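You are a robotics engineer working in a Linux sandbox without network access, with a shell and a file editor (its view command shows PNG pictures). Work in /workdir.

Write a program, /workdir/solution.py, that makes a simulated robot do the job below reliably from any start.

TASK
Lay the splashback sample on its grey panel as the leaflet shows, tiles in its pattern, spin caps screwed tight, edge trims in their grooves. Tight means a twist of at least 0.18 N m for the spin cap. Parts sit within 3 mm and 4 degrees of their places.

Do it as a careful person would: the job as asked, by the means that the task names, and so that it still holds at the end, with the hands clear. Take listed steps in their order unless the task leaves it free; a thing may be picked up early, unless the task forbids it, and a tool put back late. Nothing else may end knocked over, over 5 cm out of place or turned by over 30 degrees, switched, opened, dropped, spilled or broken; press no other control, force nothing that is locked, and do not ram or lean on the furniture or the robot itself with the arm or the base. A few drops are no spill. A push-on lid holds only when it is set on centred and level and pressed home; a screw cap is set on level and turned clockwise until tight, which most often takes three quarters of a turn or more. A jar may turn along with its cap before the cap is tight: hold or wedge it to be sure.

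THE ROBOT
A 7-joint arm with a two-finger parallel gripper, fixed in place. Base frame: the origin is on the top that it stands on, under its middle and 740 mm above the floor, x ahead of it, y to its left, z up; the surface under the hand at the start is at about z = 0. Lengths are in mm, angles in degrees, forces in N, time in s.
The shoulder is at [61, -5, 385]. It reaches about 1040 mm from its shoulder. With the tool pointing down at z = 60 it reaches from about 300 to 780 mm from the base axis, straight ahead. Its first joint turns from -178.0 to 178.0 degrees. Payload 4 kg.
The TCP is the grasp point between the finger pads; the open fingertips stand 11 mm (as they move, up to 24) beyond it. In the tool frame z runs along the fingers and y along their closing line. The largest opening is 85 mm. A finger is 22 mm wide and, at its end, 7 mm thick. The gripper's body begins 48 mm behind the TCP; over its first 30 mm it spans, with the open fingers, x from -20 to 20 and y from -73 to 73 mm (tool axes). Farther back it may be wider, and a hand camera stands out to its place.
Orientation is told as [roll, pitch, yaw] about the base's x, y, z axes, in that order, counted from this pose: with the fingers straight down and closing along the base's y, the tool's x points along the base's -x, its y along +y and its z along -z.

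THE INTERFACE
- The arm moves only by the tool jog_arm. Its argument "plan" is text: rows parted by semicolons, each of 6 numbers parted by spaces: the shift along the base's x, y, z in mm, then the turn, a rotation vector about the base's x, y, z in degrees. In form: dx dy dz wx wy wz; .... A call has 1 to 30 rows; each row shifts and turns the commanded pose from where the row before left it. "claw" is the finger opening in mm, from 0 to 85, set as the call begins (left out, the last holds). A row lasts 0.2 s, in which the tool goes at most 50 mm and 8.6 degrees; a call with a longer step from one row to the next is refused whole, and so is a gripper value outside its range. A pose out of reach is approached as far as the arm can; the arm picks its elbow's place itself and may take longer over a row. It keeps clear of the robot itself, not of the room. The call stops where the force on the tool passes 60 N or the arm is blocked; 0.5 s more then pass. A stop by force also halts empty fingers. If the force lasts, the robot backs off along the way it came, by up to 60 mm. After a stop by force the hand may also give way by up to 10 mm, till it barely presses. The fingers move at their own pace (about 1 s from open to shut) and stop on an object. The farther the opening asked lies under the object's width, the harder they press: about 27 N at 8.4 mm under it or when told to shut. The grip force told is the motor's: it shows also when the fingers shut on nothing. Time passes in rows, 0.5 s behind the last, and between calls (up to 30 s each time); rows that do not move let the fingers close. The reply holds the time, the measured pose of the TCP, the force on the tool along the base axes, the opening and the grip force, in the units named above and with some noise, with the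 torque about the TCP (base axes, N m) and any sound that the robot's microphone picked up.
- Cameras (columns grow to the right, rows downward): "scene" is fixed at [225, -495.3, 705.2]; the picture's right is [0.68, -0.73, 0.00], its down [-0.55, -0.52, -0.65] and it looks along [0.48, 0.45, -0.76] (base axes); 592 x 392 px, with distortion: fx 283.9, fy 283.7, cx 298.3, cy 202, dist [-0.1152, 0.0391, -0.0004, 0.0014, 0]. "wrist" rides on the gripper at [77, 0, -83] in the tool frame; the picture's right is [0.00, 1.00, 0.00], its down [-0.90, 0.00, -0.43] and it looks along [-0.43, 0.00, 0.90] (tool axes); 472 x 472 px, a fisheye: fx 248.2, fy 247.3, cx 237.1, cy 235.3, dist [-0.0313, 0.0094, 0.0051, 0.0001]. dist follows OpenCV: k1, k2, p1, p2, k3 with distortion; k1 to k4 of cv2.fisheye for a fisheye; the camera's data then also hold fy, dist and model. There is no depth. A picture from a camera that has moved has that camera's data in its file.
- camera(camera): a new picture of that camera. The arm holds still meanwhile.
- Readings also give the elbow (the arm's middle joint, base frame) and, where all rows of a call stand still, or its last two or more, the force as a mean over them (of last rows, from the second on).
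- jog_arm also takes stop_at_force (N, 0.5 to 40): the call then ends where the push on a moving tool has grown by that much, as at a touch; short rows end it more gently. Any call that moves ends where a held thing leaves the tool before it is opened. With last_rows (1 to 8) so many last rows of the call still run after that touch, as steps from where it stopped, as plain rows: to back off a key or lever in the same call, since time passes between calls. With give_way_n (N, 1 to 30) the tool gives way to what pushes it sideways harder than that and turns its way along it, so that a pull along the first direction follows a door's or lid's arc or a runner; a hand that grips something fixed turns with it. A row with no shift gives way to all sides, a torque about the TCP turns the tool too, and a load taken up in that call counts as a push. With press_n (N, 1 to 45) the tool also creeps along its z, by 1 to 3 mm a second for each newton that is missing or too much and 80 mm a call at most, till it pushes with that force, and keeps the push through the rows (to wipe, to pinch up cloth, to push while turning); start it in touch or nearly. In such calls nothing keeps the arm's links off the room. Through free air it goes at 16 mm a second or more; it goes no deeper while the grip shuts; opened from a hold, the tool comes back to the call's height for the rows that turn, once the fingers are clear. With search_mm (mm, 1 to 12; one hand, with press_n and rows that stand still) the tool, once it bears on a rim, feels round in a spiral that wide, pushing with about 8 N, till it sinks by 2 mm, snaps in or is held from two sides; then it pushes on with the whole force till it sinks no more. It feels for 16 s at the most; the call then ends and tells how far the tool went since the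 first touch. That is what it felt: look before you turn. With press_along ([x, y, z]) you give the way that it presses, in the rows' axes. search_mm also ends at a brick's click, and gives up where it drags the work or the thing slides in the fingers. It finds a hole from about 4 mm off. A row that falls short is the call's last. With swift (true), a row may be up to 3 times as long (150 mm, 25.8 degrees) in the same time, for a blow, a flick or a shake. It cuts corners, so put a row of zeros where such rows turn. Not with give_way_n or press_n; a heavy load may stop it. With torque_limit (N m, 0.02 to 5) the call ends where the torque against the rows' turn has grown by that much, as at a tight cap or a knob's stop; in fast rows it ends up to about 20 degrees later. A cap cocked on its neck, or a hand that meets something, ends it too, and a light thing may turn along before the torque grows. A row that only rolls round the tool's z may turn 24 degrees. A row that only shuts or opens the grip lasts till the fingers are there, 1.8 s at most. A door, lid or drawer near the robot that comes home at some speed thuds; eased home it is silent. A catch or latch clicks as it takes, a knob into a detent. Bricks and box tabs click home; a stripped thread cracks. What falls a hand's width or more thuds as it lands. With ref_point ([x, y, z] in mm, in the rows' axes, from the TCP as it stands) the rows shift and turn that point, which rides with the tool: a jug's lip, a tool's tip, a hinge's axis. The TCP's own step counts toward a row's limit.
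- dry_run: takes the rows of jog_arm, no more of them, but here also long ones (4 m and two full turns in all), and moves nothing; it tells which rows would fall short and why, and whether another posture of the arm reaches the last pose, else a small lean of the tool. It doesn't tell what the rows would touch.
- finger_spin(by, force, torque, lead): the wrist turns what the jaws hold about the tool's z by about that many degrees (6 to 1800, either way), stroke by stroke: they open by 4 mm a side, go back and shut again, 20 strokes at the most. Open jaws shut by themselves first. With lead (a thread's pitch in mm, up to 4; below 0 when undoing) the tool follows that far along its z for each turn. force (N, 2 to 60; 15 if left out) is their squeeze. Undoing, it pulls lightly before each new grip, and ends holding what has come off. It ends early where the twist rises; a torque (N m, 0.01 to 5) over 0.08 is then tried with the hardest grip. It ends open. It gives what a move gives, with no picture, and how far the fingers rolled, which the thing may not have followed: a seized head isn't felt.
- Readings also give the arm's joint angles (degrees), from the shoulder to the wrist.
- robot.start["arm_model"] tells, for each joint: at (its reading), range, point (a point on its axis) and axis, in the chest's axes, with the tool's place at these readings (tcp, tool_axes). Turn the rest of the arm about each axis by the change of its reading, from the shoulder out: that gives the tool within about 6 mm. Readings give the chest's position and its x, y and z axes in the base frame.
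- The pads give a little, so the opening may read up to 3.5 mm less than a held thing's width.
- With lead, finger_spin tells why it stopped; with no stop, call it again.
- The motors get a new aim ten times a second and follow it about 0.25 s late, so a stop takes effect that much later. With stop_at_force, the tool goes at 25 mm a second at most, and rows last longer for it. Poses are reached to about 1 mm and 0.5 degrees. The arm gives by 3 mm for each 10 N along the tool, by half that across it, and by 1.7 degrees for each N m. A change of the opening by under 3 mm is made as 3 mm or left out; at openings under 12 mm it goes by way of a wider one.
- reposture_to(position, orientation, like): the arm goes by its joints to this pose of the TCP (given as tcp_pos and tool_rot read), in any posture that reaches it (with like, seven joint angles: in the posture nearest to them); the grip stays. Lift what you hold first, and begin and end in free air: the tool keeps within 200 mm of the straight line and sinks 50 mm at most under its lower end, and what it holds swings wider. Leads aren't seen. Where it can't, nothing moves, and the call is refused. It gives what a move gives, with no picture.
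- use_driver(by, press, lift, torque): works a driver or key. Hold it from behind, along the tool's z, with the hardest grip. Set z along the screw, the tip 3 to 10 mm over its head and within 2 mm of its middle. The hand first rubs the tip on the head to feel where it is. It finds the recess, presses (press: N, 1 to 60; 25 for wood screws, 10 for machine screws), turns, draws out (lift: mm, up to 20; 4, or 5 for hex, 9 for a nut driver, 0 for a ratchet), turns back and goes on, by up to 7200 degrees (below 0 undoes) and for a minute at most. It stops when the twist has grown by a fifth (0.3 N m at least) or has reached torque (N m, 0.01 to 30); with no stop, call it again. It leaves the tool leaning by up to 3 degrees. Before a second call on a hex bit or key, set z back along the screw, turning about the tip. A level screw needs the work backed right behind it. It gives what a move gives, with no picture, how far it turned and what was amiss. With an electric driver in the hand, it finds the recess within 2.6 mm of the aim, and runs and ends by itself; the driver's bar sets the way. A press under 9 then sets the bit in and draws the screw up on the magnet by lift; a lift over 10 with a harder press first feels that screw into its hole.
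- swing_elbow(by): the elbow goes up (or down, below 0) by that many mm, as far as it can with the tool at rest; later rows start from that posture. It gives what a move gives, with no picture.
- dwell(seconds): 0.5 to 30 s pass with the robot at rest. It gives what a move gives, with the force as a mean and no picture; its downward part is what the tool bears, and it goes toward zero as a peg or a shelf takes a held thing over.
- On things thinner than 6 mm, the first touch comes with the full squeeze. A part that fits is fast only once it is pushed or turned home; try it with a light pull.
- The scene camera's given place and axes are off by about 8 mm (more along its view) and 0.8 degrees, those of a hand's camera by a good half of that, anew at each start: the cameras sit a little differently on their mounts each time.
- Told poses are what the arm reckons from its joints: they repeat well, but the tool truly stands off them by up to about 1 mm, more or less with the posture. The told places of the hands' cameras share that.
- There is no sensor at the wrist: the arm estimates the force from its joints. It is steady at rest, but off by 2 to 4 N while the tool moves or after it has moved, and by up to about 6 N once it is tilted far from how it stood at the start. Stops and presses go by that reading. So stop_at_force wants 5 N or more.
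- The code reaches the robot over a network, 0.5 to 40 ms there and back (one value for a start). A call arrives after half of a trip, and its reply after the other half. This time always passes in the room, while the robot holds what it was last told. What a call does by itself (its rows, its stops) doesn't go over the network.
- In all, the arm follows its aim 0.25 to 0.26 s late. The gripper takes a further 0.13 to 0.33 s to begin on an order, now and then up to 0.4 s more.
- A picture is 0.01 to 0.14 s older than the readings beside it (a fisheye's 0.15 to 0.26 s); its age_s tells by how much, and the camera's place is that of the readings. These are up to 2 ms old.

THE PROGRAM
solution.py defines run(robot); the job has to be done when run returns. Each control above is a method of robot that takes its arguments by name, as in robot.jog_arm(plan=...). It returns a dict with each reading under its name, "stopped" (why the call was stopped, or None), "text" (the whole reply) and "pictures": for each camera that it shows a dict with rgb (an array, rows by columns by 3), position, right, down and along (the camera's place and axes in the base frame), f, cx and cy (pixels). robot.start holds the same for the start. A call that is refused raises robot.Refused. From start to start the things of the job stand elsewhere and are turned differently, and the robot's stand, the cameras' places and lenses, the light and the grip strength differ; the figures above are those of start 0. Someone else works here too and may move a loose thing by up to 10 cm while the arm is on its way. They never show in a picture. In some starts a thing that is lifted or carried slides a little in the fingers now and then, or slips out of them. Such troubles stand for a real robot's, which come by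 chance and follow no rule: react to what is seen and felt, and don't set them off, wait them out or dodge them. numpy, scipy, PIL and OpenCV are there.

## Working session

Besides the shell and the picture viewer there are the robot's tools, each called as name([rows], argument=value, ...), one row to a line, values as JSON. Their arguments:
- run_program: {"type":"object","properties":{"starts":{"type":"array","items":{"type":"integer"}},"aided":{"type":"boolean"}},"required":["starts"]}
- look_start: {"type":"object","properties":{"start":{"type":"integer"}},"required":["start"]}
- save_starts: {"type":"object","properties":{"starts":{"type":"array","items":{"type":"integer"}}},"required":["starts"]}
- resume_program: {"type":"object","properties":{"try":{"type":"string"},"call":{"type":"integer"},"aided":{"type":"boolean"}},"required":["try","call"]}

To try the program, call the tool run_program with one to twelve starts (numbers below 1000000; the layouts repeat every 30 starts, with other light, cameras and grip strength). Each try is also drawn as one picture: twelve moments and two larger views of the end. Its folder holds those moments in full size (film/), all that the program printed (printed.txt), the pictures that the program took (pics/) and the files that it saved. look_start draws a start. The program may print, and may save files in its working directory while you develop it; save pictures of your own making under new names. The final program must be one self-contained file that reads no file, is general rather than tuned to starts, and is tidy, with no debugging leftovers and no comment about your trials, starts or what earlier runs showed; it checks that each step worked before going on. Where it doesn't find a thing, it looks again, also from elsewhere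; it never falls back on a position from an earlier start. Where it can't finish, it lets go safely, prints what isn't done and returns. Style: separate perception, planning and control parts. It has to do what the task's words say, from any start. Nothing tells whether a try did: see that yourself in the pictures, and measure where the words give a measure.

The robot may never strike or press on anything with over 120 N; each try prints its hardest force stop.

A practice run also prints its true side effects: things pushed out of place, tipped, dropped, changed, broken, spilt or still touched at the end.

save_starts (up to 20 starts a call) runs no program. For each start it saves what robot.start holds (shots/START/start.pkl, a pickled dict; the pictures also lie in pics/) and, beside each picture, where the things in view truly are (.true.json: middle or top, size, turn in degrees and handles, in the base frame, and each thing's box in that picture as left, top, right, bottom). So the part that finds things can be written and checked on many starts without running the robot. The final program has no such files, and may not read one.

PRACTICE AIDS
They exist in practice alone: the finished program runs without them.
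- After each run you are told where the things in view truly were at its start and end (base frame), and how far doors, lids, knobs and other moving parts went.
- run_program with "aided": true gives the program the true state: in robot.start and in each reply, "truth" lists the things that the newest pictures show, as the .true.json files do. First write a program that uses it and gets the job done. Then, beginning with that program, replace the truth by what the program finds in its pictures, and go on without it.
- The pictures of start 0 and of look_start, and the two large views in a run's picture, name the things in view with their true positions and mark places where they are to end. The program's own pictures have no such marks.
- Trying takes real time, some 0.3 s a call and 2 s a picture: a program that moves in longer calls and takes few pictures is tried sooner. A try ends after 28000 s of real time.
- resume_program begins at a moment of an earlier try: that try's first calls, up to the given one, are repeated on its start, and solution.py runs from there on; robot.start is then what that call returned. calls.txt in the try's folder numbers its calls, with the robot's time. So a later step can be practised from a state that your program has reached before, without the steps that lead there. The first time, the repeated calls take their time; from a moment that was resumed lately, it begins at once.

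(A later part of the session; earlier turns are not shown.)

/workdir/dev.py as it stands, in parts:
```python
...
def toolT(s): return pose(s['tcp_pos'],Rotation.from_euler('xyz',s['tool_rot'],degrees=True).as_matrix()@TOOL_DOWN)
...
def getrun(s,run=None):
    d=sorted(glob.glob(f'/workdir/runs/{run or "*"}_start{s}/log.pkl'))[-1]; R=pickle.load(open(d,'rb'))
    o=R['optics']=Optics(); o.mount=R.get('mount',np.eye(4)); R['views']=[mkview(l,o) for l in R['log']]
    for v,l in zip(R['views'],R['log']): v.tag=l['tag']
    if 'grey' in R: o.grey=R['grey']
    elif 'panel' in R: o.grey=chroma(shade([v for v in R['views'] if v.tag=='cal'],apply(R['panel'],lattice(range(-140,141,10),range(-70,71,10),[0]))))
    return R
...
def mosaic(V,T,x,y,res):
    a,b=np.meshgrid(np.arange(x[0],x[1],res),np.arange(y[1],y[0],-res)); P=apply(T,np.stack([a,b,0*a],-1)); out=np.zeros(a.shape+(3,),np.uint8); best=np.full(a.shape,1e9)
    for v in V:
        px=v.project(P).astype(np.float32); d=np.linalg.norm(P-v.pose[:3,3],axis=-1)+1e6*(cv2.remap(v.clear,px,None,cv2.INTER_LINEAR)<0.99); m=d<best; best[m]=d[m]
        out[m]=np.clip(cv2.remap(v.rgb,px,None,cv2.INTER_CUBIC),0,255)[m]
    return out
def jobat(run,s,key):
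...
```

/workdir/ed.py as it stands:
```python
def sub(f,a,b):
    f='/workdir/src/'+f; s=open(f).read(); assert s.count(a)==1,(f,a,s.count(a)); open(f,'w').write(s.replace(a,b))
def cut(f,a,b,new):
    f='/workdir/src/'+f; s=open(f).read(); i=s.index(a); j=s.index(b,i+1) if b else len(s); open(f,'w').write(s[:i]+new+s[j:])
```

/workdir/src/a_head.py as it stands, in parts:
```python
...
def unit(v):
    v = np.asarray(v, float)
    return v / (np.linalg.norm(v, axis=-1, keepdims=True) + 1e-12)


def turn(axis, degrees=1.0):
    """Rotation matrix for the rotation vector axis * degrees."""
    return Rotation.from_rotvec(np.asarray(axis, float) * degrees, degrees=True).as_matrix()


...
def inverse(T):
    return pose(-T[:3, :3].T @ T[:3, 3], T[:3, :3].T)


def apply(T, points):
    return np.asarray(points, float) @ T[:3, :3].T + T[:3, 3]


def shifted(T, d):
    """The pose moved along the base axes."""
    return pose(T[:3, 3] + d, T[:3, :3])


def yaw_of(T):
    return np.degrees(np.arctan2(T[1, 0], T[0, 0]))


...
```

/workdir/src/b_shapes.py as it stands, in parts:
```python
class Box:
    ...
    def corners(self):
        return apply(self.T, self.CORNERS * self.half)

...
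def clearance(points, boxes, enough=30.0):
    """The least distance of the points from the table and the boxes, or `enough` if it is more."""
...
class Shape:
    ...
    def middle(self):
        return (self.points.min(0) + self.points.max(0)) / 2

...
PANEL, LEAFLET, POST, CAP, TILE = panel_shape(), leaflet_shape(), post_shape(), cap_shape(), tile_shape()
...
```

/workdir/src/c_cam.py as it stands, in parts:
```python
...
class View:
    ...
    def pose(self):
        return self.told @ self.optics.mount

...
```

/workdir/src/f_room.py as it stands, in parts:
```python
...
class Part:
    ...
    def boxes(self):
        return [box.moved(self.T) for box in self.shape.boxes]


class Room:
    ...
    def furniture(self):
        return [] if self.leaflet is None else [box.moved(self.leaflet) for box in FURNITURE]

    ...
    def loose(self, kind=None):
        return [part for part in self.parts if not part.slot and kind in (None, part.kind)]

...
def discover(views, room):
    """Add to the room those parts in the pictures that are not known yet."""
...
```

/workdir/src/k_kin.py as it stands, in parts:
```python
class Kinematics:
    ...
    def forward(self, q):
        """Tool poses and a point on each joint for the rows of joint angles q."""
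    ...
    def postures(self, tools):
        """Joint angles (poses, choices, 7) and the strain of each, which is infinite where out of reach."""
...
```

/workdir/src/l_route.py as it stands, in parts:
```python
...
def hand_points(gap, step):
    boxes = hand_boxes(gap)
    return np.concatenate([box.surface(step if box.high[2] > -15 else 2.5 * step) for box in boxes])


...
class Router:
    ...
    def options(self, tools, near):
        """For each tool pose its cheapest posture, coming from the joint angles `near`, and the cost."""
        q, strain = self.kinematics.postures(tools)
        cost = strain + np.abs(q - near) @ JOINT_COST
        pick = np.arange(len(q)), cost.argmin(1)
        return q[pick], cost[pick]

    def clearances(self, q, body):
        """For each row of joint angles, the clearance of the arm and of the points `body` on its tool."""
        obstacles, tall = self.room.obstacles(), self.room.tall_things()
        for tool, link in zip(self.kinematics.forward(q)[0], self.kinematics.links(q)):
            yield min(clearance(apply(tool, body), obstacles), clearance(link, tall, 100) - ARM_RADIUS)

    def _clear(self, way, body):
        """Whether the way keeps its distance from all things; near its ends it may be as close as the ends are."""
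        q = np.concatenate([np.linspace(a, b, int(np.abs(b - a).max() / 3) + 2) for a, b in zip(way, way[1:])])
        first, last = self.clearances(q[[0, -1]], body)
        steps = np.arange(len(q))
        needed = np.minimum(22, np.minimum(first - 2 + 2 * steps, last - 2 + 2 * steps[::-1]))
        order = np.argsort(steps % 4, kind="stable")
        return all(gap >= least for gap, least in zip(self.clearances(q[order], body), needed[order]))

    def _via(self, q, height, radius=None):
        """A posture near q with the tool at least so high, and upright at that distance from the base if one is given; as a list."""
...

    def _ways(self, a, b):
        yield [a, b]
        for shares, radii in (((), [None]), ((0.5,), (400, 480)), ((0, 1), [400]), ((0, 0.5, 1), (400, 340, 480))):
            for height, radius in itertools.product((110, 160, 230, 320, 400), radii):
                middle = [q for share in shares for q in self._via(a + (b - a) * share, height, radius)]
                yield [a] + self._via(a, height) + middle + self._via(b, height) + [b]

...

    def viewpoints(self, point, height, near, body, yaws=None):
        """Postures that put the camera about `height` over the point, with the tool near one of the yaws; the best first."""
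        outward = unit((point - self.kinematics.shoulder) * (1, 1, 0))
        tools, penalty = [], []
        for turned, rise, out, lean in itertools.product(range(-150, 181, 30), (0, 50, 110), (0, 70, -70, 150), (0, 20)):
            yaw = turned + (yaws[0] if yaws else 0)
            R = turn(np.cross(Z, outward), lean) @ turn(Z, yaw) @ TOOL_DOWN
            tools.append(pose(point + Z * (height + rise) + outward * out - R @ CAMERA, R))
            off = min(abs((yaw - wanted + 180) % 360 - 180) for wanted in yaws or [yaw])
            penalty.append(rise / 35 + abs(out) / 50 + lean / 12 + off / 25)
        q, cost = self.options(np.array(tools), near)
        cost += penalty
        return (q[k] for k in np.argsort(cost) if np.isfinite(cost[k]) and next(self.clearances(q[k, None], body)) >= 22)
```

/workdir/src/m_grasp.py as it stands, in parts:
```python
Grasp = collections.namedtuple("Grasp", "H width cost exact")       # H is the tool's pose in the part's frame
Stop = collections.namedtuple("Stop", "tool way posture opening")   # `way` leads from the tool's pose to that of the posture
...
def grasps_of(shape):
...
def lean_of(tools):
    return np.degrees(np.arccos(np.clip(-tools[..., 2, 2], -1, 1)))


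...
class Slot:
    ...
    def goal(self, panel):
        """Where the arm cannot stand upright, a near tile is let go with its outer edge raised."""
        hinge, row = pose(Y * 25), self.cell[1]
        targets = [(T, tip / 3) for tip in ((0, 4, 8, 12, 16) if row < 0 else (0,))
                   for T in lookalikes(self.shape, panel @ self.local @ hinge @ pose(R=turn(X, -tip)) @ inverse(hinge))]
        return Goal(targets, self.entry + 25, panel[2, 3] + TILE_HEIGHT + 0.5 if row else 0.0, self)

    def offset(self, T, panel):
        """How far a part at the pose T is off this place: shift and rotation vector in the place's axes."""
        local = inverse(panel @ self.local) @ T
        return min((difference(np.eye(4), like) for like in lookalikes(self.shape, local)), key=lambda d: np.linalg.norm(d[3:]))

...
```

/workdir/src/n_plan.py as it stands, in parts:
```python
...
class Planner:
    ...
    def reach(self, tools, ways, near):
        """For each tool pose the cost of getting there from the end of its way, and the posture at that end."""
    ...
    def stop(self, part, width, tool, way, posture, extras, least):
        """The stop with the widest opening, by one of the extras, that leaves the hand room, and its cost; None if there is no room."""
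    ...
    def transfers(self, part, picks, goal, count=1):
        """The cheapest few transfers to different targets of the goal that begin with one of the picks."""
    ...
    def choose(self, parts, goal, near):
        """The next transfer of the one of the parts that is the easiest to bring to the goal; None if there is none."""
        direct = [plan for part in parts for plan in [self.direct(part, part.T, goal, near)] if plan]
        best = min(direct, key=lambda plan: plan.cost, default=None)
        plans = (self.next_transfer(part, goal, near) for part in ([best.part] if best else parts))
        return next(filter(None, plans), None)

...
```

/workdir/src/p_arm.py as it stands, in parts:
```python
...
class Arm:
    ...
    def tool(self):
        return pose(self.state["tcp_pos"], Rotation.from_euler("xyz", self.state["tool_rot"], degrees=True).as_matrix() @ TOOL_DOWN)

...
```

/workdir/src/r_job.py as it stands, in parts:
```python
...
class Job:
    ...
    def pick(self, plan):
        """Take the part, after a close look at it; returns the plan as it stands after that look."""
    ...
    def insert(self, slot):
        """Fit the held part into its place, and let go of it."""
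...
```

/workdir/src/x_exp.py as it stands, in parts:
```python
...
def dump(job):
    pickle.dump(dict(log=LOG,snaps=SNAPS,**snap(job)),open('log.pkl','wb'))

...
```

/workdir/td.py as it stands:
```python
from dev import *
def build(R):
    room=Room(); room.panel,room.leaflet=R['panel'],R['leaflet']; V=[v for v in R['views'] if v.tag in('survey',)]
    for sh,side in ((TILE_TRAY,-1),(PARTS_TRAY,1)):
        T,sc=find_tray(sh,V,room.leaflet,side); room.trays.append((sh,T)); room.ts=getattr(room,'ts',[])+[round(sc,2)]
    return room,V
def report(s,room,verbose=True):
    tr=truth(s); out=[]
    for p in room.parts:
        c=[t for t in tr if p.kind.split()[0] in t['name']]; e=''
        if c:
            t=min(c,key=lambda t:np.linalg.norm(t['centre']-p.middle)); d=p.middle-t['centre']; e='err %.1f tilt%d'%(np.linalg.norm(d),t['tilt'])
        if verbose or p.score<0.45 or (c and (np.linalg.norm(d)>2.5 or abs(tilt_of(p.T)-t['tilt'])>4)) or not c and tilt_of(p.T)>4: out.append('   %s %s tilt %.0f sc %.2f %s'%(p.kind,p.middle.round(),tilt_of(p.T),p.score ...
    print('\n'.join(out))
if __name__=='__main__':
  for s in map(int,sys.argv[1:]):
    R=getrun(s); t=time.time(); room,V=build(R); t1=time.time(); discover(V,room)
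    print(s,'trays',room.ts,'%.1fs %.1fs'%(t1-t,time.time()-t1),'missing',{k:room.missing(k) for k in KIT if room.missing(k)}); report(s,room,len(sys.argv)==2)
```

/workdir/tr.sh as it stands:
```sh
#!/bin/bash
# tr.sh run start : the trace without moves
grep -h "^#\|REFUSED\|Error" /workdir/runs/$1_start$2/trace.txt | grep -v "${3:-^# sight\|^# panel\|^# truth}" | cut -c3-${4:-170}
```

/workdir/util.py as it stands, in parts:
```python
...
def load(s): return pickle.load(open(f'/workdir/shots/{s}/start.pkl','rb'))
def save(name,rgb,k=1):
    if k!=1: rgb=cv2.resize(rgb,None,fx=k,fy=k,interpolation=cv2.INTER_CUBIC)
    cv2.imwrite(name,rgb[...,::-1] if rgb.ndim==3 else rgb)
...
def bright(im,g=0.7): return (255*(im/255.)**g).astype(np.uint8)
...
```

```bash
cd /workdir && grep -n "===== far left cap" runs/014_start6/trace.txt | head; awk '/===== far left cap/{c++} c>=3' runs/014_start6/trace.txt | grep -v "^   pic" | cut -c1-200 | sed -n 1,12p; ./tr.sh 014 6 "^# sight\|^# panel\|^# truth\|^# pick\|^# plan" 110 | awk '/far left cap/{c++} c>=1' | head -90 | awk '{printf "%s | ", $0} END{print ""}' | cut -c1-5000
```

```text
940:# ===== far left cap 875
947:# ===== far left cap 884
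987:# ===== far left cap 920
# ===== far left cap 920
   921 jog_ 1393.6 [308.3, 205.2, 128.3] [0.0, 0.0, -164.5] F [-0.3, 0.0, 0.0] M -0.23 g 45.2 0.0  {'claw': 45.0}   
   922 repo 1394.6 [341.9, 216.8, 119.2] [0.0, -0.1, -165.0] F [-0.6, -1.6, 0.0] M 0.03 g 45.2 0.0 [37, 36, 0, 124, 0, 20, -22]   
   923 jog_ 1395.7 [342.2, 217.0, 81.7] [0.0, 0.0, -165.0] F [-0.2, -0.9, 1.2] M 0.13 g 45.2 0.1    
   924 jog_ 1397.2 [342.8, 217.1, 69.5] [0.0, 0.1, -165.0] F [-0.6, -0.2, 0.4] M -0.08 g 45.2 0.0    
   925 jog_ 1398.7 [341.7, 216.9, 70.3] [0.0, 0.1, -164.8] F [1.1, -1.1, 1.6] M 0.0 g 45.2 0.1    
   926 jog_ 1400.2 [342.2, 217.0, 69.0] [0.0, 0.0, -165.2] F [1.5, -0.6, 1.0] M 0.03 g 45.2 0.1    
   927 jog_ 1402.0 [343.2, 216.6, 70.2] [0.0, 0.0, -165.1] F [1.0, -0.8, 1.2] M -0.06 g 45.2 0.1    
# cap 0.34 [ 1.43 -0.87 12.27]
   930 jog_ 1403.8 [344.1, 216.2, 69.4] [0.0, 0.0, -165.1] F [-1.0, -0.9, 1.2] M -0.09 g 45.2 0.0    
   931 jog_ 1405.1 [344.1, 216.4, 70.1] [-0.1, 0.1, -165.1] F [0.2, 1.8, 2.3] M -0.06 g 27.2 27.3  {'claw': 0.0}   
   932 jog_ 1415.2 [342.9, 215.4, 69.1] [0.0, 0.0, 75.2] F [-2.1, -2.0, 0.0] M -0.17 g 26.8 26.7  {'torque_limit': 0.26}  
===== far left cap 875 | ===== far left cap 884 | inserted 16.44 False [ -0.01   0.34 -16.44  -0.25  -0.16  -0.1 ] | RESULT far left cap 0.40 [-0.1  -0.81 13.6  -3.17  2.52  1.16] [342.9  216.33  59.82] None | ===== far left cap 920 | cap 0.34 [ 1.43 -0.87 12.27] | stroke 120.00 [0.01, -0.07, -0.17] | stroke 120.00 [0.13, 0.15, 0.06] | stroke 95.00 [0.15, 0.05, -0.05] | cap 0.34 [-0.39 -0.27  8.92] | stroke 120.00 [0.18, 0.19, -0.06] | stroke 108.60 [0.0, 0.01, -0.07] | cap 0.34 [-0.7   0.03  6.31] | stroke 15.70 [0.04, 0.29, -0.01] | cap 0.39 [1.74 0.2  7.99] | stroke 120.00 [-0.19, 0.16, 0.06] | stroke 120.00 [0.1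, 0.05, 0.02] | stroke 120.00 [0.16, 0.24, -0.07] | cap 0.43 [0.55 0.36 6.07] | stroke 46.30 [0.01, 0.12, 0.02] | cap 0.42 [ 0.18 -0.24  5.99] | stroke 120.00 [0.01, 0.17, 0.09] | stroke 120.00 [-0.12, -0.14, -0.13] | cap 0.42 [-0.48  0.06  2.96] | stroke 120.00 [0.06, -0.16, -0.05] | stroke 100.10 [0.02, 0.1, -0.18] | cap 0.44 [0.66 0.2  2.06] | stroke 5.70 [0.21, 0.23, -0.41] | cap 0.43 [-0.53 -0.07  1.31] | ===== far right cap 1008 | inserted 17.79 False [  1.39  -1.23 -17.79   0.13   0.07   0.28] | RESULT far right cap 0.40 [-0.48 -0.31 13.85  0.38  2.04 -1.36] [344.37 112.89  60.1 ] None | ===== far right cap 1045 | cap 0.39 [ 0.55 -1.28 14.01] | stroke 120.00 [-0.21, 0.05, -0.02] | stroke 120.00 [0.14, 0.1, 0.04] | stroke 120.00 [0.12, 0.07, 0.0] | cap 0.38 [-0.09  0.39  9.13] | stroke 54.30 [0.03, -0.11, 0.08] | cap 0.44 [ 0.74 -0.13  9.53] | stroke 62.10 [-0.04, 0.18, -0.06] | cap 0.45 [ 0.39 -0.14  9.42] | stroke 120.00 [0.12, 0.25, 0.11] | cap 0.46 [0.22 0.03 8.79] | TROUBLE the cap does not go down | ===== far right cap 1086 | ===== far right cap 1104 | cap 0.46 [0.65 0.91 8.72] | stroke 120.00 [0.11, 0.3, 0.01] | stroke 120.00 [-0.01, 0.2, 0.05] | stroke 120.00 [0.0, 0.29, 0.0] | cap 0.40 [-0.43  0.01  5.16] | stroke 120.00 [-0.35, 0.2, -0.05] | stroke 120.00 [-0.16, 0.12, 0.09] | stroke 120.00 [-0.12, 0.12, -0.02] | cap 0.47 [ 0.89 -0.02  3.56] | stroke 120.00 [-0.24, 0.16, 0.06] | stroke 7.90 [-0.03, -0.09, -0.16] | cap 0.43 [-0.84 -0.07  1.32] | ===== near left cap 1151 | inserted 15.31 False [  0.18   1.11 -15.31   0.17   0.11   0.4 ] | RESULT near left cap 0.39 [ 0.12  0.89 13.11  0.96 -0.73 -2.24] [290.54 215.7   59.36] None | ===== near left cap 1187 | cap 0.40 [-0.25 -0.61 12.06] | stroke 87.40 [0.27, -0.03, 0.11] | cap 0.46 [-0.61  1.81 12.91] | stroke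 34.70 [0.09, -0.05, -0.06] | cap 0.43 [-0.1  -0.08 12.95] | stroke 120.00 [0.21, 0.23, -0.02] | cap 0.36 [ 0.92 -1.69 10.39] | stroke 120.00 [0.21, 0.02, -0.07] | stroke 120.00 [-0.13, 0.14, -0.09] | stroke 120.00 [0.02, 0.03, 0.09] | cap 0.39 [-0.23  0.67  7.71] | stroke 120.00 [0.41, 0.36, 0.05] | stroke 120.00 [0.03, 0.13, -0.02] | stroke 120.00 [0.14, 0.07, 0.13] | cap 0.43 [-0.35  0.92  5.74] | stroke 120.00 [-0.09, -0.07, 0.14] | stroke 120.00 [0.12, 0.07, 0.07] | stroke 120.00 [0.15, 0.11, 0.07] | cap 0.43 [-0.16  0.34  2.96] | stroke 120.00 [0.41, -0.18, 0.23] | stroke 6.10 [-0.1, 0.01, -0.24] | cap 0.40 [ 0.14 -0.67  1.21] | ===== near right cap 1269 | inserted 13.25 False [ -0.01  -0.7  -13.25  -0.05   0.18   0.25] | RESULT near right cap 0.32 [-4.51 -0.71 12.37 -2.51 11.05 -4.43] [291.18 114.58  58.38] None | ===== near right cap 1307 | inserted 13.68 False [  0.6    0.48 -13.68   0.08  -0.13   0.11] | 
```

```bash
cd /workdir && for s in 26 27 59; do echo "== $s"; grep -B7 "TROUBLE there is no clear way" runs/014_start$s/trace.txt | cut -c1-330 | head -26; done
```

```text
== 26
   642 jog_ 968.2 [122.1, 256.8, 86.9] [-0.1, 19.9, 44.9] F [2.3, 1.2, -2.1] M -0.32 g 72.5 0.0  {'claw': 72.0}   
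   643 jog_ 968.9 [122.9, 257.7, 87.0] [0.0, 19.9, 44.9] F [1.6, 0.9, -2.3] M -0.13 g 72.5 0.0    
   644 jog_ 971.4 [122.8, 256.8, 36.5] [-0.1, 20.0, 44.9] F [0.1, 1.3, 1.4] M -0.19 g 72.5 0.0  {'stop_at_force': 9.0}  
   645 jog_ 973.4 [122.9, 256.9, 36.7] [-0.1, 19.9, 45.0] F [-0.3, 1.0, 2.3] M -0.14 g 50.1 33.8  {'claw': 0.0}   
   646 jog_ 975.5 [122.7, 256.4, 90.7] [0.2, 19.7, 45.0] F [1.0, 0.6, -9.1] M -0.32 g 50.1 33.6    
   pic 140
# sight 0.64 [-1.02 -0.18  0.52 -0.14 -4.68  0.28]
# TROUBLE there is no clear way
== 27
   565 jog_ 872.5 [106.3, 266.7, 86.5] [0.0, 9.8, 44.7] F [-1.6, -1.7, -0.9] M 0.14 g 72.5 0.1  {'claw': 72.0}   
   566 jog_ 873.2 [116.8, 276.1, 85.4] [-0.1, 8.8, 44.7] F [-0.9, -0.1, -1.9] M 0.06 g 72.5 0.0    
   567 jog_ 875.7 [116.9, 276.5, 35.4] [-0.2, 8.8, 44.7] F [-1.4, -1.3, 0.9] M 0.16 g 72.5 0.1  {'stop_at_force': 9.0}  
   568 jog_ 877.5 [117.0, 276.2, 35.2] [-0.2, 8.8, 44.7] F [-1.0, -1.4, 0.4] M 0.04 g 49.9 22.9  {'claw': 0.0}   
   569 jog_ 879.6 [116.9, 276.4, 89.9] [0.0, 8.3, 44.7] F [-4.1, -0.5, -5.2] M 0.09 g 49.9 22.4    
   pic 129
# sight 0.70 [-1.08 -0.12 -0.68  0.01 -0.82 -0.06]
# TROUBLE there is no clear way
== 59
# ===== far right tile 597
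# plan 5.69 park 10.00 10.00 50
   598 jog_ 909.2 [251.2, 383.3, 81.7] [0.0, -0.1, -60.1] F [1.5, -0.4, 0.4] M 0.06 g 85.1 0.1  {'claw': 85.0}   
   599 repo 910.6 [250.3, 384.2, 159.5] [0.0, 0.0, -60.1] F [1.4, 0.7, -0.4] M 0.02 g 85.1 0.1 [62, 36, -2, 109, 2, 35, 55]   
   600 repo 913.4 [113.1, 151.0, 160.1] [-4.6, -19.4, -89.2] F [0.6, 1.1, 0.1] M 0.01 g 85.1 0.1 [72, 28, -1, 140, 3, 33, 14]   
   601 repo 914.3 [113.2, 151.3, 141.5] [-4.7, -19.5, -89.2] F [1.0, 0.4, 0.8] M 0.06 g 85.1 0.1 [72, 32, -1, 140, 4, 28, 13]   
   pic 128
# TROUBLE there is no clear way
--
# ===== far right tile 613
# plan 5.34 park 9.68 10.00 50
   614 jog_ 972.5 [189.8, 258.1, 97.1] [-0.1, -0.2, 90.1] F [-0.5, 0.2, -0.5] M 0.02 g 85.1 0.0  {'claw': 85.0}   
   615 repo 973.9 [190.0, 258.0, 159.8] [-0.1, -0.2, 90.1] F [1.0, 0.3, -1.0] M -0.09 g 85.1 0.1 [65, 25, 3, 135, -3, 20, -149]   
   616 repo 976.3 [56.3, 320.2, 159.5] [-0.2, 0.0, 179.6] F [0.5, -0.6, -0.1] M 0.1 g 85.1 0.0 [70, 31, -26, 128, 30, 27, -122]   
   617 repo 977.9 [56.9, 320.4, 111.3] [-0.1, -0.1, 179.4] F [-0.2, -0.6, -0.1] M 0.13 g 85.1 0.1 [72, 39, -24, 130, 48, 20, -139]   
   pic 131
# TROUBLE there is no clear way
```

```bash
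cd /workdir && cat tp.py; grep -h REFUSED runs/01[34]*/trace.txt | sed 's/.*\] //' | sort | uniq -c; grep -h REFUSED runs/014*/trace.txt | cut -c1-100 | head -20
```

```text
from td import *
PAT={(-1, -1): 'green', (-1, 0): 'cream', (-1, 1): 'blue', (0, -1): 'cream', (0, 0): 'blue', (0, 1): 'green', (1, -1): 'blue', (1, 0): 'green', (1, 1): 'cream'}
def simulate(s,room,verbose=True):
    st=load(s%30); pl=Planner(Router(Kinematics(st),room)); q=np.array(st['joint angles'])
    for slot in slots_for(PAT):
        for k in range(4):
            t=time.time(); rs=[pl.next_transfer(p,slot.goal(room.panel),q) for p in room.loose(slot.kind)[:1]]; r=rs[0] if rs else None
            if not r: print(s,slot.name,'NONE',[(p.middle.round(),round(tilt_of(p.T))) for p in room.loose(slot.kind)[:1]],'%.1fs'%(time.time()-t)); break
            a,b=r.pick,r.place
            if verbose or not r.goal.slot or r.cost>12: print(s,slot.name,'' if r.goal.slot else 'PARK %s'%r.target[:3,3].round(),'c %.1f w'%r.cost,r.grasp.width,'tilt %.0f>%.0f lean %.0f %.0f'%(tilt_of(r.part.T),tilt_of(r.target),lean_of(a.tool),lean_of(b.tool)),a.opening,b.opening,'%.1fs'%(time.time()-t))
            q=b.posture; r.part.T=r.target
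            if r.goal.slot: break
        if room.loose(slot.kind):
            p=room.loose(slot.kind)[0]; p.T,p.slot=room.panel@slot.local,slot
            if slot.kind=='cap':
                t=time.time(); stop,sw=pl.strokes(p.T,q)
                if verbose or not stop or lean_of(stop.tool)>1: print('   strokes',stop and (round(lean_of(stop.tool)),stop.posture.round()),sw,'%.1fs'%(time.time()-t))
if __name__=='__main__':
  for s in map(int,sys.argv[1:]):
    R=getrun(s); room,V=build(R); discover(V,room); room.unexplored=0; simulate(s,room,len(sys.argv)==2)
      3 it found no way there; nothing moved
   REFUSED reposture_to [102. 246. 187.] [ 80.  18.  -0. 139.   0.  23.  85.] it found no way there;
```

```bash
cd /workdir && cat > t7.py <<'E'
from dev import *
job=jobat('014',26,634); l=job.log[140]; q=np.array(l['state']['joint angles']); tool=toolT(l['state']); room=job.room
part=min(room.loose('cream'),key=lambda p:np.linalg.norm(p.middle[:2]-tool[:2,3])); room.parts.remove(part)
H=inverse(shifted(part.T,Z*55))@tool
g=Grasp(H,50,0,True); slot=[s for s in job.slots if s.name=='near centre tile'][0]
job.arm.state=l['state']; job.arm.part,job.arm.grasp=part,g
plans=job.planner.transfers(part,[(0,g,Stop(tool,None,q,50))],slot.goal(room.panel),3)
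print(q); r=job.arm.router; body=job.arm.body
for p in plans:
    b=p.place.posture; print(b,p.cost,list(r.clearances(np.array([q,b]),body)))
    for k,way in enumerate(r._ways(q,b)):
        qq=np.concatenate([np.linspace(a,c,int(np.abs(c-a).max()/3)+2) for a,c in zip(way,way[1:])]); c=np.array(list(r.clearances(qq,body)))
        if k in (0,2,4,5,8,12,16,20,30): print(k,len(way),c.round().astype(int)[:100])
    break
E
python3 t7.py
```

```text
[ 51.5  46.5 -21.8 123.5  14.6  31.3 141.7]
[-28.81  41.4  -22.98 124.44   7.28  33.33 139.23] 6.324100925196153 [np.float64(1.979542131099194), 30.0]
0 2 [ 2  1  0 -1  1  4 13 23 30 30 30 30 30 30 30 28 21 22 23 24 25 26 27 28 29 30 30 30]
2 4 [  2 -12  -5  13  30  30  30  30  30  30  30  30  30  30  30  30  30  30  30  30  30  30  30  30  30  30  30  30  30  30  30  30  30  30  30  30  30]
4 4 [ 2 -9 -9  7 23 30 30 30 30 30 30 30 30 30 30 30 30 30 30 30 30 30 30 30 30 30 30 30 30 30 30 30 30 30 30 30 30 30 30 30 30 30 30 30 30 30 30 30 30 30 30 30 30 30 30 30
 30]
5 4 [ 2 -7 -8  4 19 30 30 30 30 30 30 30 30 30 30 30 30 30 30 30 30 30 30 30 30 30 30 30 30 30 30 30 30 30 30 30 30 30 30 30 30 30 30 30 30 30 30 30 30 30 30 30 30 30 30 30
 30 30 30 30 30 30 30 30 30 30 30 30]
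8 5 [  2 -12  -5  13  30  30  26  22  30  30  30  30  30  30  30  30  30  30  30  30  30  30  30  30  30  30  30  30  30  30  30  30  30  30  30  30  30  30  30  30  30  30
  30]
12 5 [ 2 -9 -9  7 23 30 30 30 30 30 30 30 30 30 30 30 30 30 30 30 30 30 30 30 30 30 30 30 30 30 30 30 30 30 30 30 30 30 30 30 30 30 30 30 30 30 30 30 30 30 30 30 30 30 30 30
 30 30 30]
16 5 [  2  -8 -10 -10  -4   0  12  26  30  30  30  30  30  30  30  30  30  30  30  30  30  30  30  30  30  30  21  12  12  16  29  29  25  25  25  26  26  26  27  25  24  25
  28  30]
20 6 [ 2 -7 -8  4 19 30 30 30 30 30 30 30 30 30 30 30 30 30 30 30 30 30 30 30 30 30 30 30 30 30 30 30 30 30 30 30 30 30 30 30 30 30 30 30 30 30 30 30 30 30 30 30 30 30 30 30
 30 30 30 30 30 30 30 30 30 30 30 30 30 30 30 30 30 30 30 30 30 30 30 30 30 30]
30 7 [ 2 -9 -9  7 23 30 30 30 30 30 30 30 30 30 30 30 30 30 30 30 30 30 30 30 30 30 30 30 30 30 30 30 30 30 30 30 30 30 30 30 30 30 30 30 30 30 30 30 30 30 30 30 30 30 30 30
 30 30 30 30 30 30 30 30 30 30 30 30 30 30 30 30 30 30]
```

```bash
cd /workdir && cat > /tmp/e.py <<'E'
import sys; sys.path.insert(0,'/workdir')
from ed import *
sub('l_route.py',"np.minimum(first - 2 + 2 * steps, last - 2 + 2 * steps[::-1]))","np.minimum(first - 2 + gain, last - 2 + gain[::-1]))")
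sub('l_route.py',"        steps = np.arange(len(q))\n","        steps = np.arange(len(q))\n        gain = 2 * np.maximum(steps - 1.5, 0)\n")
cut('l_route.py',"    def _ways(self","    def viewpoints",'''    def _exit(self, q, body):
        """The postures that lead from q to where the hand is free to rise: out from under the robot's foot plate, if need be."""
        T = self.kinematics.forward(q[None])[0][0]
        steps = [turn(Z, a) @ unit(T[:3, 3] * (1, 1, 0)) * d for d in (35, 70, 110) for a in (0, 40, -40, 80, -80)]
        found, cost = self.options(np.array([shifted(T, step + Z * 4) for step in steps]), q)
        ways = [[q]] + [[q, out] for out in found[np.isfinite(cost)]]
        return next((way for way in ways if self._clear(way + (self._via(way[-1], 200) or way[-1:]), body)), [q])

    def _ways(self, a, b, body):
        yield [a, b]
        leave, arrive = self._exit(a, body), self._exit(b, body)[::-1]
        a, b = leave[-1], arrive[0]
        for shares, radii in (((), [None]), ((0.5,), (400, 480)), ((0, 1), [400]), ((0, 0.5, 1), (400, 340, 480))):
            for height, radius in itertools.product((110, 160, 230, 320, 400), radii):
                middle = [q for share in shares for q in self._via(a + (b - a) * share, height, radius)]
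                yield leave + self._via(a, height) + middle + self._via(b, height) + arrive

    def route(self, a, b, body):
        """Postures that lead from a to b in short legs, or None."""
        for way in self._ways(a, b, body):
            if self._clear(way, body):
                legs = [(p, q) for p, q in zip(way, way[1:]) if np.abs(q - p).max() > 0.01]
                return [stop for p, q in legs for stop in np.linspace(p, q, int(np.abs(q - p)[:6].max() / 70) + 2)[1:]]
        return None

''')
E
python3 /tmp/e.py && cat > t7.py <<'E'
from dev import *
for s,key,pic in ((26,634,140),(27,None,129)):
    if key is None:
        R=pickle.load(open(f'runs/014_start{s}/log.pkl','rb')); key=max(k for k in R['snaps'] if isinstance(k,int) and k<R['log'][pic]['call']); del R
    job=jobat('014',s,key); l=job.log[pic]; q=np.array(l['state']['joint angles']); tool=toolT(l['state']); room=job.room
    part=min(room.loose(),key=lambda p:np.linalg.norm(p.middle[:2]-tool[:2,3])); room.parts.remove(part)
    H=inverse(shifted(part.T,Z*55))@tool
    g=Grasp(H,50,0,True); slot=[s for s in job.slots if s.name==l['tag']][0]
    job.arm.state=l['state']; job.arm.part,job.arm.grasp=part,g
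    plans=job.planner.transfers(part,[(0,g,Stop(tool,None,q,50))],slot.goal(room.panel),3)
    print(q); r=job.arm.router; body=job.arm.body
    for p in plans:
        t=time.time(); w=r.route(q,p.place.posture,body); print(w and r.kinematics.forward(np.array(w))[0][:,:3,3].round(),time.time()-t)
    del job
job=jobat('014',59,597); room=job.room; l=job.log[128]; q=np.array(l['state']['joint angles']); job.arm.state=l['state']
slot=[s for s in job.slots if s.name==l['tag']][0]
plan=job.planner.choose(room.loose(slot.kind),slot.goal(room.panel),q); print(plan.part.middle,plan.goal.slot,plan.pick.tool[:3,3]); r=job.arm.router
t=time.time(); w=r.route(q,plan.pick.posture,job.arm.body); print(w and r.kinematics.forward(np.array(w))[0][:,:3,3].round(),time.time()-t, list(r.clearances(np.array([q,plan.pick.posture]),job.arm.body)))
print(apply(inverse(room.leaflet),apply(room.panel,slot.local[:3,3])), yaw_of(room.panel)-yaw_of(room.leaflet))
E
python3 t7.py
```

```text
[ 51.5  46.5 -21.8 123.5  14.6  31.3 141.7]
[[138. 288.  95.]
 [138. 288. 160.]
 [285. 171. 160.]
 [328.  -1. 160.]
 [327.  -1. 121.]] 0.05269932746887207
[[138. 288.  95.]
 [138. 288. 160.]
 [286. 175. 160.]
 [332.   4. 160.]
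 [332.   3. 123.]] 0.05403733253479004
[[138. 288.  95.]
 [138. 288. 160.]
 [286. 178. 160.]
 [336.   8. 160.]
 [336.   8. 125.]] 0.049338579177856445
[ 44.4  49.5 -41.5 129.7  58.8  30.7  91.8]
[[131. 309.  94.]
 [131. 309. 230.]
 [296. 217. 230.]
 [381.  46. 230.]
 [380.  45. 120.]] 0.07559680938720703
[[131. 309.  94.]
 [131. 309. 110.]
 [385.  50. 122.]] 0.04834771156311035
[[131. 309.  94.]
 [131. 309. 230.]
 [268. 210. 208.]
 [357.  71. 230.]
 [356.  70. 120.]] 0.09673476219177246
[118.6  251.38  14.  ] None [120.76 253.55  36.33]
[[113. 152. 160.]
 [135. 285. 160.]
 [135. 285.  90.]
 [121. 254.  86.]] 0.04351377487182617 [np.float64(28.053393279638186), np.float64(18.55564099333452)]
[108.03 -80.8   24.  ] 0.383529180822741
```

```bash
cd /workdir && cat > t8.py <<'E'
from dev import *
job=jobat('014',59,597); room=job.room; l=job.log[128]; q=np.array(l['state']['joint angles']); pl=job.planner
slot=[s for s in job.slots if s.name==l['tag']][0]; goal=slot.goal(room.panel)
part=room.loose(slot.kind)[0]
G=[g for g in grasps_of(TILE) if g.exact]
rows=[]
for g in G:
    tools=goal.tools(goal.targets,g); ways=pl.ways(tools,goal.rise,False); c,post=pl.reach(tools,ways,q)
    for k in range(len(tools)):
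        pts=apply(tools[k],np.r_[hand_points(56,5.0),hand_points(50,8.0)])
        cl=[round(clearance(pts,[b],40),1) for b in room.furniture()]
        rows.append((c[k],round(lean_of(tools[k])),g.H[0,3].round(),cl,pl.stop(part,50,tools[k],ways[k],post[k],(10,6),0.2)[1],np.isfinite(pl.kinematics.postures(tools[k])[1].min())))
for r in rows[::9]: print(r)
print(sum(np.isfinite(r[0]) for r in rows),len(rows))
E
python3 t8.py | head -50
```

```text
(np.float64(1.1249655429646979), 0, np.float64(0.0), [np.float64(34.5), np.float64(34.5), np.float64(34.5)], inf, np.True_)
(np.float64(0.9235158508947944), 0, np.float64(14.0), [np.float64(34.5), np.float64(34.5), np.float64(34.5)], inf, np.True_)
(np.float64(1.1877254977042109), 0, np.float64(28.0), [np.float64(34.5), np.float64(34.5), np.float64(34.5)], inf, np.True_)
(np.float64(1.1664449174953244), 10, np.float64(-17.0), [np.float64(34.5), np.float64(34.5), np.float64(34.5)], inf, np.True_)
(np.float64(1.042360018965792), 10, np.float64(25.0), [np.float64(34.5), np.float64(34.5), np.float64(34.5)], inf, np.True_)
(np.float64(0.9877867499194719), 10, np.float64(-11.0), [np.float64(34.5), np.float64(34.5), np.float64(34.5)], inf, np.True_)
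(np.float64(1.3570546071529968), 10, np.float64(-25.0), [np.float64(34.5), np.float64(34.5), np.float64(34.5)], inf, np.True_)
(np.float64(1.3425644451532042), 20, np.float64(-7.0), [np.float64(34.5), np.float64(34.5), np.float64(34.5)], inf, np.True_)
(np.float64(1.7361888715862124), 20, np.float64(-34.0), [np.float64(34.5), np.float64(34.5), np.float64(34.5)], inf, np.True_)
(np.float64(1.5608800275193484), 20, np.float64(6.0), [np.float64(34.5), np.float64(34.5), np.float64(34.5)], inf, np.True_)
(np.float64(1.9841504271363286), 20, np.float64(21.0), [np.float64(34.5), np.float64(34.5), np.float64(34.5)], inf, np.True_)
(np.float64(1.7468232184643018), 20, np.float64(35.0), [np.float64(34.5), np.float64(34.5), np.float64(34.5)], inf, np.True_)
(np.float64(1.3799386224886023), 32, np.float64(4.0), [np.float64(34.5), np.float64(34.5), np.float64(34.5)], inf, np.True_)
(np.float64(1.5277792035444073), 32, np.float64(18.0), [np.float64(34.5), np.float64(34.5), np.float64(34.5)], inf, np.True_)
(np.float64(2.2779809811385605), 32, np.float64(-3.0), [np.float64(34.5), np.float64(34.5), np.float64(34.5)], inf, np.True_)
(np.float64(2.5382339252330186), 32, np.float64(-17.0), [np.float64(34.5), np.float64(34.5), np.float64(34.5)], inf, np.True_)
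(np.float64(0.9235158508947944), 0, np.float64(-14.0), [np.float64(34.5), np.float64(34.5), np.float64(34.5)], inf, np.True_)
(np.float64(1.1877254977042109), 0, np.float64(-28.0), [np.float64(34.5), np.float64(34.5), np.float64(34.5)], inf, np.True_)
(np.float64(1.1410142635718084), 10, np.float64(3.0), [np.float64(34.5), np.float64(34.5), np.float64(34.5)], inf, np.True_)
(np.float64(1.0127917369069992), 10, np.float64(17.0), [np.float64(34.5), np.float64(34.5), np.float64(34.5)], inf, np.True_)
(np.float64(0.9916753257475899), 10, np.float64(-3.0), [np.float64(34.5), np.float64(34.5), np.float64(34.5)], inf, np.True_)
(np.float64(1.3910454145059081), 10, np.float64(11.0), [np.float64(34.5), np.float64(34.5), np.float64(34.5)], inf, np.True_)
(np.float64(0.9852431188127673), 10, np.float64(25.0), [np.float64(34.5), np.float64(34.5), np.float64(34.5)], inf, np.True_)
(np.float64(1.5424031766244772), 20, np.float64(-7.0), [np.float64(34.5), np.float64(34.5), np.float64(34.5)], inf, np.True_)
(np.float64(1.4012961638496317), 20, np.float64(34.0), [np.float64(34.5), np.float64(34.5), np.float64(34.5)], inf, np.True_)
(np.float64(1.9820518907063585), 20, np.float64(-20.0), [np.float64(34.5), np.float64(34.5), np.float64(34.5)], inf, np.True_)
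(np.float64(1.7468232184642978), 20, np.float64(-35.0), [np.float64(34.5), np.float64(34.5), np.float64(34.5)], inf, np.True_)
(np.float64(1.3557053896386617), 32, np.float64(11.0), [np.float64(34.5), np.float64(34.5), np.float64(34.5)], inf, np.True_)
(np.float64(1.5277792035444069), 32, np.float64(-18.0), [np.float64(34.5), np.float64(34.5), np.float64(34.5)], inf, np.True_)
(np.float64(2.3158218029068407), 32, np.float64(-10.0), [np.float64(34.5), np.float64(34.5), np.float64(34.5)], inf, np.True_)
(np.float64(2.521547364784548), 32, np.float64(3.0), [np.float64(34.5), np.float64(34.5), np.float64(34.5)], inf, np.True_)
(np.float64(2.2386418463361237), 32, np.float64(17.0), [np.float64(34.5), np.float64(34.5), np.float64(34.5)], inf, np.True_)
280 280
```

```bash
cd /workdir && cat >> t8.py <<'E'
print('----')
g=G[0]; tools=goal.tools(goal.targets,g); pts=apply(tools[0],np.r_[hand_points(56,5.0),hand_points(50,8.0)])
for p in room.parts:
    c=clearance(pts,p.boxes(),40)
    if c<20: print(p.kind,p.slot and p.slot.name,round(c,1),apply(inverse(room.panel),p.middle),p.slot and p.slot.offset(p.T,room.panel),p.score)
E
python3 t8.py | sed -n '/----/,$p'; ./tr.sh 014 59 "^# sight\|^# panel\|^# truth\|^# pick\|^# inserted" 130 | sed -n '14,60p'
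```

```text
----
green middle right tile -1.2 [103.38   0.82   5.94] [-0.52  0.95  0.94  1.4  -1.07  0.11] 0.56135094165802
===== near left post 160
===== near right post 160
plan 4.23 slot 10.00 10.00 12.50
RESULT near right post 0.51 [ 0.05  0.46  0.   -0.   -0.    1.02] [443.3   34.21  40.5 ] T[443.0, 35.0, 40.0] y-135 t0
===== near right post 200
===== middle centre tile 200
plan 1.95 slot 0.00 0.00 50
TROUBLE the middle centre tile does not go in
===== middle centre tile 293
put down blue [ 394.58 -217.97   13.33] T[395.0, -219.0, 34.0] y-75 t10
===== middle centre tile 332
plan 1.46 slot 0.00 0.00 50
RESULT middle centre tile 0.58 [-0.2   0.61  0.   -0.   -0.    0.01] [425.71  90.29  29.  ] T[425.0, 91.0, 29.0] y-45 t0
===== middle centre tile 366
===== middle left tile 366
plan 1.90 slot 0.00 0.00 50
RESULT middle left tile 0.72 [ 0.17 -0.04 -0.22  0.7  -0.96 -0.07] [351.18 162.4   28.78] T[351.0, 163.0, 29.0] y-45 t0
===== middle left tile 401
===== middle right tile 401
plan 1.93 slot 0.00 0.00 50
RESULT middle right tile 0.60 [ 1.3   0.69  0.    0.   -0.   -0.11] [500.03  16.84  29.  ] T[500.0, 17.0, 29.0] y-45 t0
===== middle right tile 438
nudge 0 [1.25 1.35] 0.00
RESULT middle right tile 0.56 [-0.52  0.95  0.94  1.4  -1.07  0.11] [498.94  17.87  29.94] T[499.0, 19.0, 29.0] y-45 t0
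===== far centre tile 453
plan 6.65 slot 7.75 0.00 50
RESULT far centre tile 0.65 [ 0.01  0.59  0.   -0.   -0.   -0.47] [463.77 128.34  29.  ] T[463.0, 129.0, 29.0] y135 t0
===== far centre tile 489
nudge 1 [1.   0.17] 0.00
RESULT far centre tile 0.60 [ 0.05 -0.13  0.   -0.    0.   -0.29] [463.34 127.91  29.  ] T[463.0, 129.0, 29.0] y135 t0
===== far left tile 503
plan 7.26 slot 4.01 0.00 50
RESULT far left tile 0.75 [-1.43 -0.03  0.   -0.   -0.    0.07] [388.27 201.98  29.  ] T[388.0, 203.0, 29.0] y-45 t0
===== far left tile 541
nudge 0 [1.4  1.46] 0.00
RESULT far left tile 0.51 [-1.48 -0.15  0.02  3.12 -0.09 -0.46] [387.99 201.35  29.01] T[388.0, 202.0, 29.0] y-45 t0
nudge 0 [1.68 1.28] 0.00
RESULT far left tile 0.80 [ 1.11 -0.38  0.    0.   -0.   -0.54] [389.55 199.93  29.  ] T[389.0, 201.0, 29.0] y-45 t0
===== far right tile 568
plan 1.81 park 0.00 0.00 50
put down cream [252.88 383.06  14.  ] T[251.0, 384.0, 35.0] y120 t0
===== far right tile 597
plan 5.69 park 10.00 10.00 50
TROUBLE there is no clear way
===== far right tile 603
===== far right tile 613
plan 5.34 park 9.68 10.00 50
```

```bash
cd /workdir && awk '/===== middle centre tile 200/{c++} /===== middle centre tile 293/{exit} c>=1' runs/014_start59/trace.txt | grep "^#\|pic\|stop_at" | cut -c1-170 | head -64
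```

```text
# ===== middle centre tile 200
# plan 1.95 slot 0.00 0.00 50
   pic 49
   pic 50
# pick blue [256.66 272.41  12.41] 0.32 0.66 [-0.9  -0.51 -1.59  0.14 -0.29  0.21] T[257.0, 274.0, 14.0] y45 t0
   210 jog_ 345.2 [256.5, 272.4, 32.8] [-0.2, 0.2, -135.0] F [-0.1, 0.3, -0.6] M 0.13 g 72.4 0.1  {'stop_at_force': 9.0}  
   pic 51
# sight 0.63 [-1.27  0.96 -1.44 -0.02  0.07 -0.06]
   pic 52
# sight 0.66 [ 0.37 -0.68 -0.06  0.01 -0.01  0.03]
# panel 0.62 [ 0.23  0.31 -0.2   0.    0.   -0.02]
   pic 53
# sight 0.66 [-0.14 -0.01  0.16  0.03 -0.1   0.04]
# panel 0.62 [-0.08 -0.12 -0.09  0.    0.   -0.01]
# truth T[426.0, 90.0, 77.0] y-45 t0 [425.08  89.93  76.2 ]
   223 jog_ 360.8 [426.6, 89.8, 77.4] [0.0, 0.0, 135.5] F [1.8, -1.1, -2.0] M 0.07 g 49.9 23.4  {'stop_at_force': 7.0} stopped in row 7: the force on the tool changed by 
   224 jog_ 362.1 [426.4, 89.2, 74.6] [-0.1, 0.3, 135.5] F [1.9, -0.2, -1.0] M -0.04 g 49.9 23.9  {'stop_at_force': 7.0} stopped in row 4: the force on the tool changed b
   225 jog_ 364.2 [426.4, 89.5, 60.5] [0.0, -0.7, 135.5] F [1.9, -1.5, -3.0] M 0.05 g 49.9 23.8  {'stop_at_force': 7.0} stopped in row 8: the force on the tool changed by
   226 jog_ 365.4 [426.5, 89.5, 58.2] [0.3, 0.2, 135.6] F [1.4, -1.1, -2.6] M 0.01 g 49.9 24.0  {'stop_at_force': 7.0} stopped in row 4: the force on the tool changed by 
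   227 jog_ 366.5 [425.7, 89.5, 58.0] [-0.1, -0.1, 135.1] F [1.7, -0.5, -2.1] M -0.02 g 49.9 23.8  {'stop_at_force': 7.0} stopped in row 3: the force on the tool changed 
   pic 54
# sight 0.63 [ 1.65 -0.35 -0.89 -0.01 11.43  0.09]
# inserted 9.60 True [ 0.22 -0.07 -9.6  -0.18 -0.15  0.29]
   pic 55
# sight 0.69 [ 0.2   0.47 -0.47 -0.06 -0.12 -0.21]
# panel 0.59 [ 0.57 -0.73 -0.08  0.    0.   -0.04]
# truth T[426.0, 90.0, 77.0] y-44 t0 [425.27  89.44  76.32]
   238 jog_ 379.1 [429.8, 87.0, 83.0] [-0.1, -11.4, 135.3] F [2.3, -0.6, -1.5] M 0.12 g 49.9 23.5  {'stop_at_force': 7.0} stopped in row 4: the force on the tool changed 
   239 jog_ 381.9 [428.6, 87.0, 56.9] [0.0, -11.7, 135.3] F [1.3, -0.1, -1.1] M 0.12 g 49.9 23.4  {'stop_at_force': 7.0} stopped in row 11: the force on the tool changed 
   240 jog_ 383.6 [428.7, 86.1, 49.5] [-0.2, -11.8, 135.0] F [0.8, -0.1, -2.0] M 0.15 g 49.9 23.3  {'stop_at_force': 7.0} stopped in row 5: the force on the tool changed 
   241 jog_ 384.7 [429.3, 87.0, 49.0] [0.3, -11.8, 135.2] F [0.2, -0.1, -1.8] M 0.13 g 49.9 24.3  {'stop_at_force': 7.0} stopped in row 2: the force on the tool changed b
   pic 56
# sight 0.59 [-0.37 -0.01 -0.91  0.03  4.52  0.01]
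# inserted 2.24 True [-0.23 -0.12 -2.34  0.07 -0.1   0.5 ]
   pic 57
# sight 0.70 [ 0.12 -0.09  0.05 -0.09  0.01 -0.04]
# panel 0.59 [-0.73  0.65 -0.03  0.    0.    0.02]
# truth T[426.0, 89.0, 77.0] y-45 t1 [425.21  88.99  76.16]
   252 jog_ 398.7 [429.8, 85.2, 60.4] [-0.1, -15.6, 135.0] F [1.3, 0.0, -2.4] M 0.05 g 49.9 23.5  {'stop_at_force': 7.0} stopped in row 12: the force on the tool changed 
   253 jog_ 400.0 [429.3, 85.7, 57.2] [0.1, -15.9, 135.1] F [1.5, 0.8, -1.5] M 0.12 g 49.9 23.7  {'stop_at_force': 7.0} stopped in row 4: the force on the tool changed by
   254 jog_ 401.3 [429.9, 85.2, 54.0] [0.2, -16.4, 135.1] F [1.7, 0.7, -1.2] M 0.05 g 49.9 23.8  {'stop_at_force': 7.0} stopped in row 4: the force on the tool changed by
   255 jog_ 402.9 [429.5, 85.1, 47.3] [0.1, -16.4, 135.2] F [0.8, 1.2, -0.3] M 0.12 g 49.9 23.4  {'stop_at_force': 7.0} stopped in row 4: the force on the tool changed by
   256 jog_ 404.0 [429.6, 85.3, 47.3] [0.1, -16.0, 135.4] F [1.2, 0.4, -0.2] M 0.02 g 49.9 22.9  {'stop_at_force': 7.0} stopped in row 2: the force on the tool changed by
   pic 58
# sight 0.59 [ 0.11 -0.19 -0.93  0.04  4.4   0.17]
# inserted 1.81 True [-0.58  0.67 -2.21  0.05  0.1  -0.27]
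   pic 59
# sight 0.68 [ 0.26  0.23 -0.38  0.05  0.1   0.08]
# panel 0.59 [-0.49  0.42 -0.09  0.    0.   -0.08]
# truth T[426.0, 90.0, 77.0] y-44 t0 [424.82  89.81  76.07]
   267 jog_ 418.7 [428.7, 86.1, 47.9] [0.1, -20.5, 135.4] F [2.6, -0.7, -0.3] M 0.08 g 49.9 23.9  {'stop_at_force': 7.0} stopped in row 15: the force on the tool changed 
   268 jog_ 419.8 [428.6, 86.0, 47.9] [0.1, -20.5, 135.4] F [2.5, -0.8, -0.3] M 0.1 g 49.9 23.3  {'stop_at_force': 7.0} stopped in row 2: the force on the tool changed by
   pic 60
# sight 0.52 [-0.13 -0.03  0.13  0.04 -0.01  0.13]
# inserted 4.01 False [ 0.49 -0.09 -4.01 -0.02 -0.24 -0.05]
   pic 61
# sight 0.70 [-0.01 -0.24 -0.06 -0.01  0.1  -0.1 ]
# panel 0.58 [-0.06  0.19 -0.08  0.    0.    0.09]
# truth T[426.0, 90.0, 76.0] y-45 t0 [424.68  90.13  75.97]
   279 jog_ 434.3 [429.6, 86.3, 47.6] [0.1, -20.4, 135.5] F [0.5, -1.4, -0.5] M 0.06 g 49.9 23.3  {'stop_at_force': 7.0} stopped in row 15: the force on the tool changed 
   280 jog_ 435.4 [429.6, 86.3, 47.6] [0.1, -20.4, 135.5] F [0.6, -1.1, -0.7] M 0.08 g 49.9 23.5  {'stop_at_force': 7.0} stopped in row 2: the force on the tool changed b
   pic 62
# sight 0.54 [-0.03  0.2   0.04  0.01 -0.17 -0.02]
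# inserted 3.70 False [-0.63 -0.5  -3.7   0.1  -0.1  -0.01]
```

```bash
cd /workdir && cat td.py | head -30; (timeout 500 python3 tp.py 1 20 2>&1 | cut -c1-170)
```

```text
from dev import *
def build(R):
    room=Room(); room.panel,room.leaflet=R['panel'],R['leaflet']; V=[v for v in R['views'] if v.tag in('survey',)]
    for sh,side in ((TILE_TRAY,-1),(PARTS_TRAY,1)):
        T,sc=find_tray(sh,V,room.leaflet,side); room.trays.append((sh,T)); room.ts=getattr(room,'ts',[])+[round(sc,2)]
    return room,V
def report(s,room,verbose=True):
    tr=truth(s); out=[]
    for p in room.parts:
        c=[t for t in tr if p.kind.split()[0] in t['name']]; e=''
        if c:
            t=min(c,key=lambda t:np.linalg.norm(t['centre']-p.middle)); d=p.middle-t['centre']; e='err %.1f tilt%d'%(np.linalg.norm(d),t['tilt'])
        if verbose or p.score<0.45 or (c and (np.linalg.norm(d)>2.5 or abs(tilt_of(p.T)-t['tilt'])>4)) or not c and tilt_of(p.T)>4: out.append('   %s %s tilt %.0f sc %.2f %s'%(p.kind,p.middle.round(),tilt_of(p.T),p.score,e))
    print('\n'.join(out))
if __name__=='__main__':
  for s in map(int,sys.argv[1:]):
    R=getrun(s); t=time.time(); room,V=build(R); t1=time.time(); discover(V,room)
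    print(s,'trays',room.ts,'%.1fs %.1fs'%(t1-t,time.time()-t1),'missing',{k:room.missing(k) for k in KIT if room.missing(k)}); report(s,room,len(sys.argv)==2)
1 near right tile  c 15.0 w 50 tilt 2>4 lean 32 32 72 60 2.9s
   strokes (8, array([ 59.,  41.,  49., 140., -57.,  29., -82.])) 90 0.6s
   strokes (8, array([ 50.,  33.,  -0., 136.,  11.,  18.,  14.])) 60 0.6s
   strokes (16, array([  49.,   36.,   26.,  140.,  -24.,   24., -137.])) 60 0.6s
1 long trim NONE [(array([ 454., -359.,    6.]), 90)] 1.4s
1 left trim PARK [277. 513.  87.] c 23.3 w 25.0 tilt 90>90 lean 44 46 47 41 1.9s
20 far left post PARK [139. 480.  13.] c 9.0 w 14 tilt 90>90 lean 44 44 36 30 0.5s
20 far left post PARK [118. 459.   0.] c 9.3 w 14 tilt 90>0 lean 32 58 36 30 0.9s
20 near centre tile NONE [(array([271., 509.,  15.]), 9)] 1.9s
20 long trim PARK [362. 497. 159.] c 22.8 w 25.0 tilt 90>90 lean 20 70 37 41 2.3s
20 right trim PARK [431. 462.  87.] c 23.2 w 25.0 tilt 90>90 lean 32 58 47 41 1.6s
```

```bash
cd /workdir && cat > t9.py <<'E'
from tp import *
ims=[]
for s in (1,20):
    R=getrun(s); room,V=build(R); discover(V,room); room.unexplored=0
    pickle.dump((room.panel,room.leaflet,[T for _,T in room.trays],[(p.kind,p.T) for p in room.parts]),open(f'room{s}.pkl','wb'))
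    m=mosaic(V,room.leaflet@pose(Z*12),(-560,620),(-520,100),1.5); m=np.ascontiguousarray(bright(m,0.7))
    for p in room.parts:
        for b in p.boxes()[:1]:
            c=apply(inverse(room.leaflet),b.corners())[:,:2]; cv2.polylines(m,[cv2.convexHull(np.c_[(c[:,0]+560)/1.5,(100-c[:,1])/1.5].astype(np.int32))],True,(255,0,255),1)
    ims.append(m)
save(np.vstack(ims),'v/a.png') if False else cv2.imwrite('v/a.png',np.vstack(ims)[...,::-1])
E
python3 t9.py
```

```text
(no output)
```

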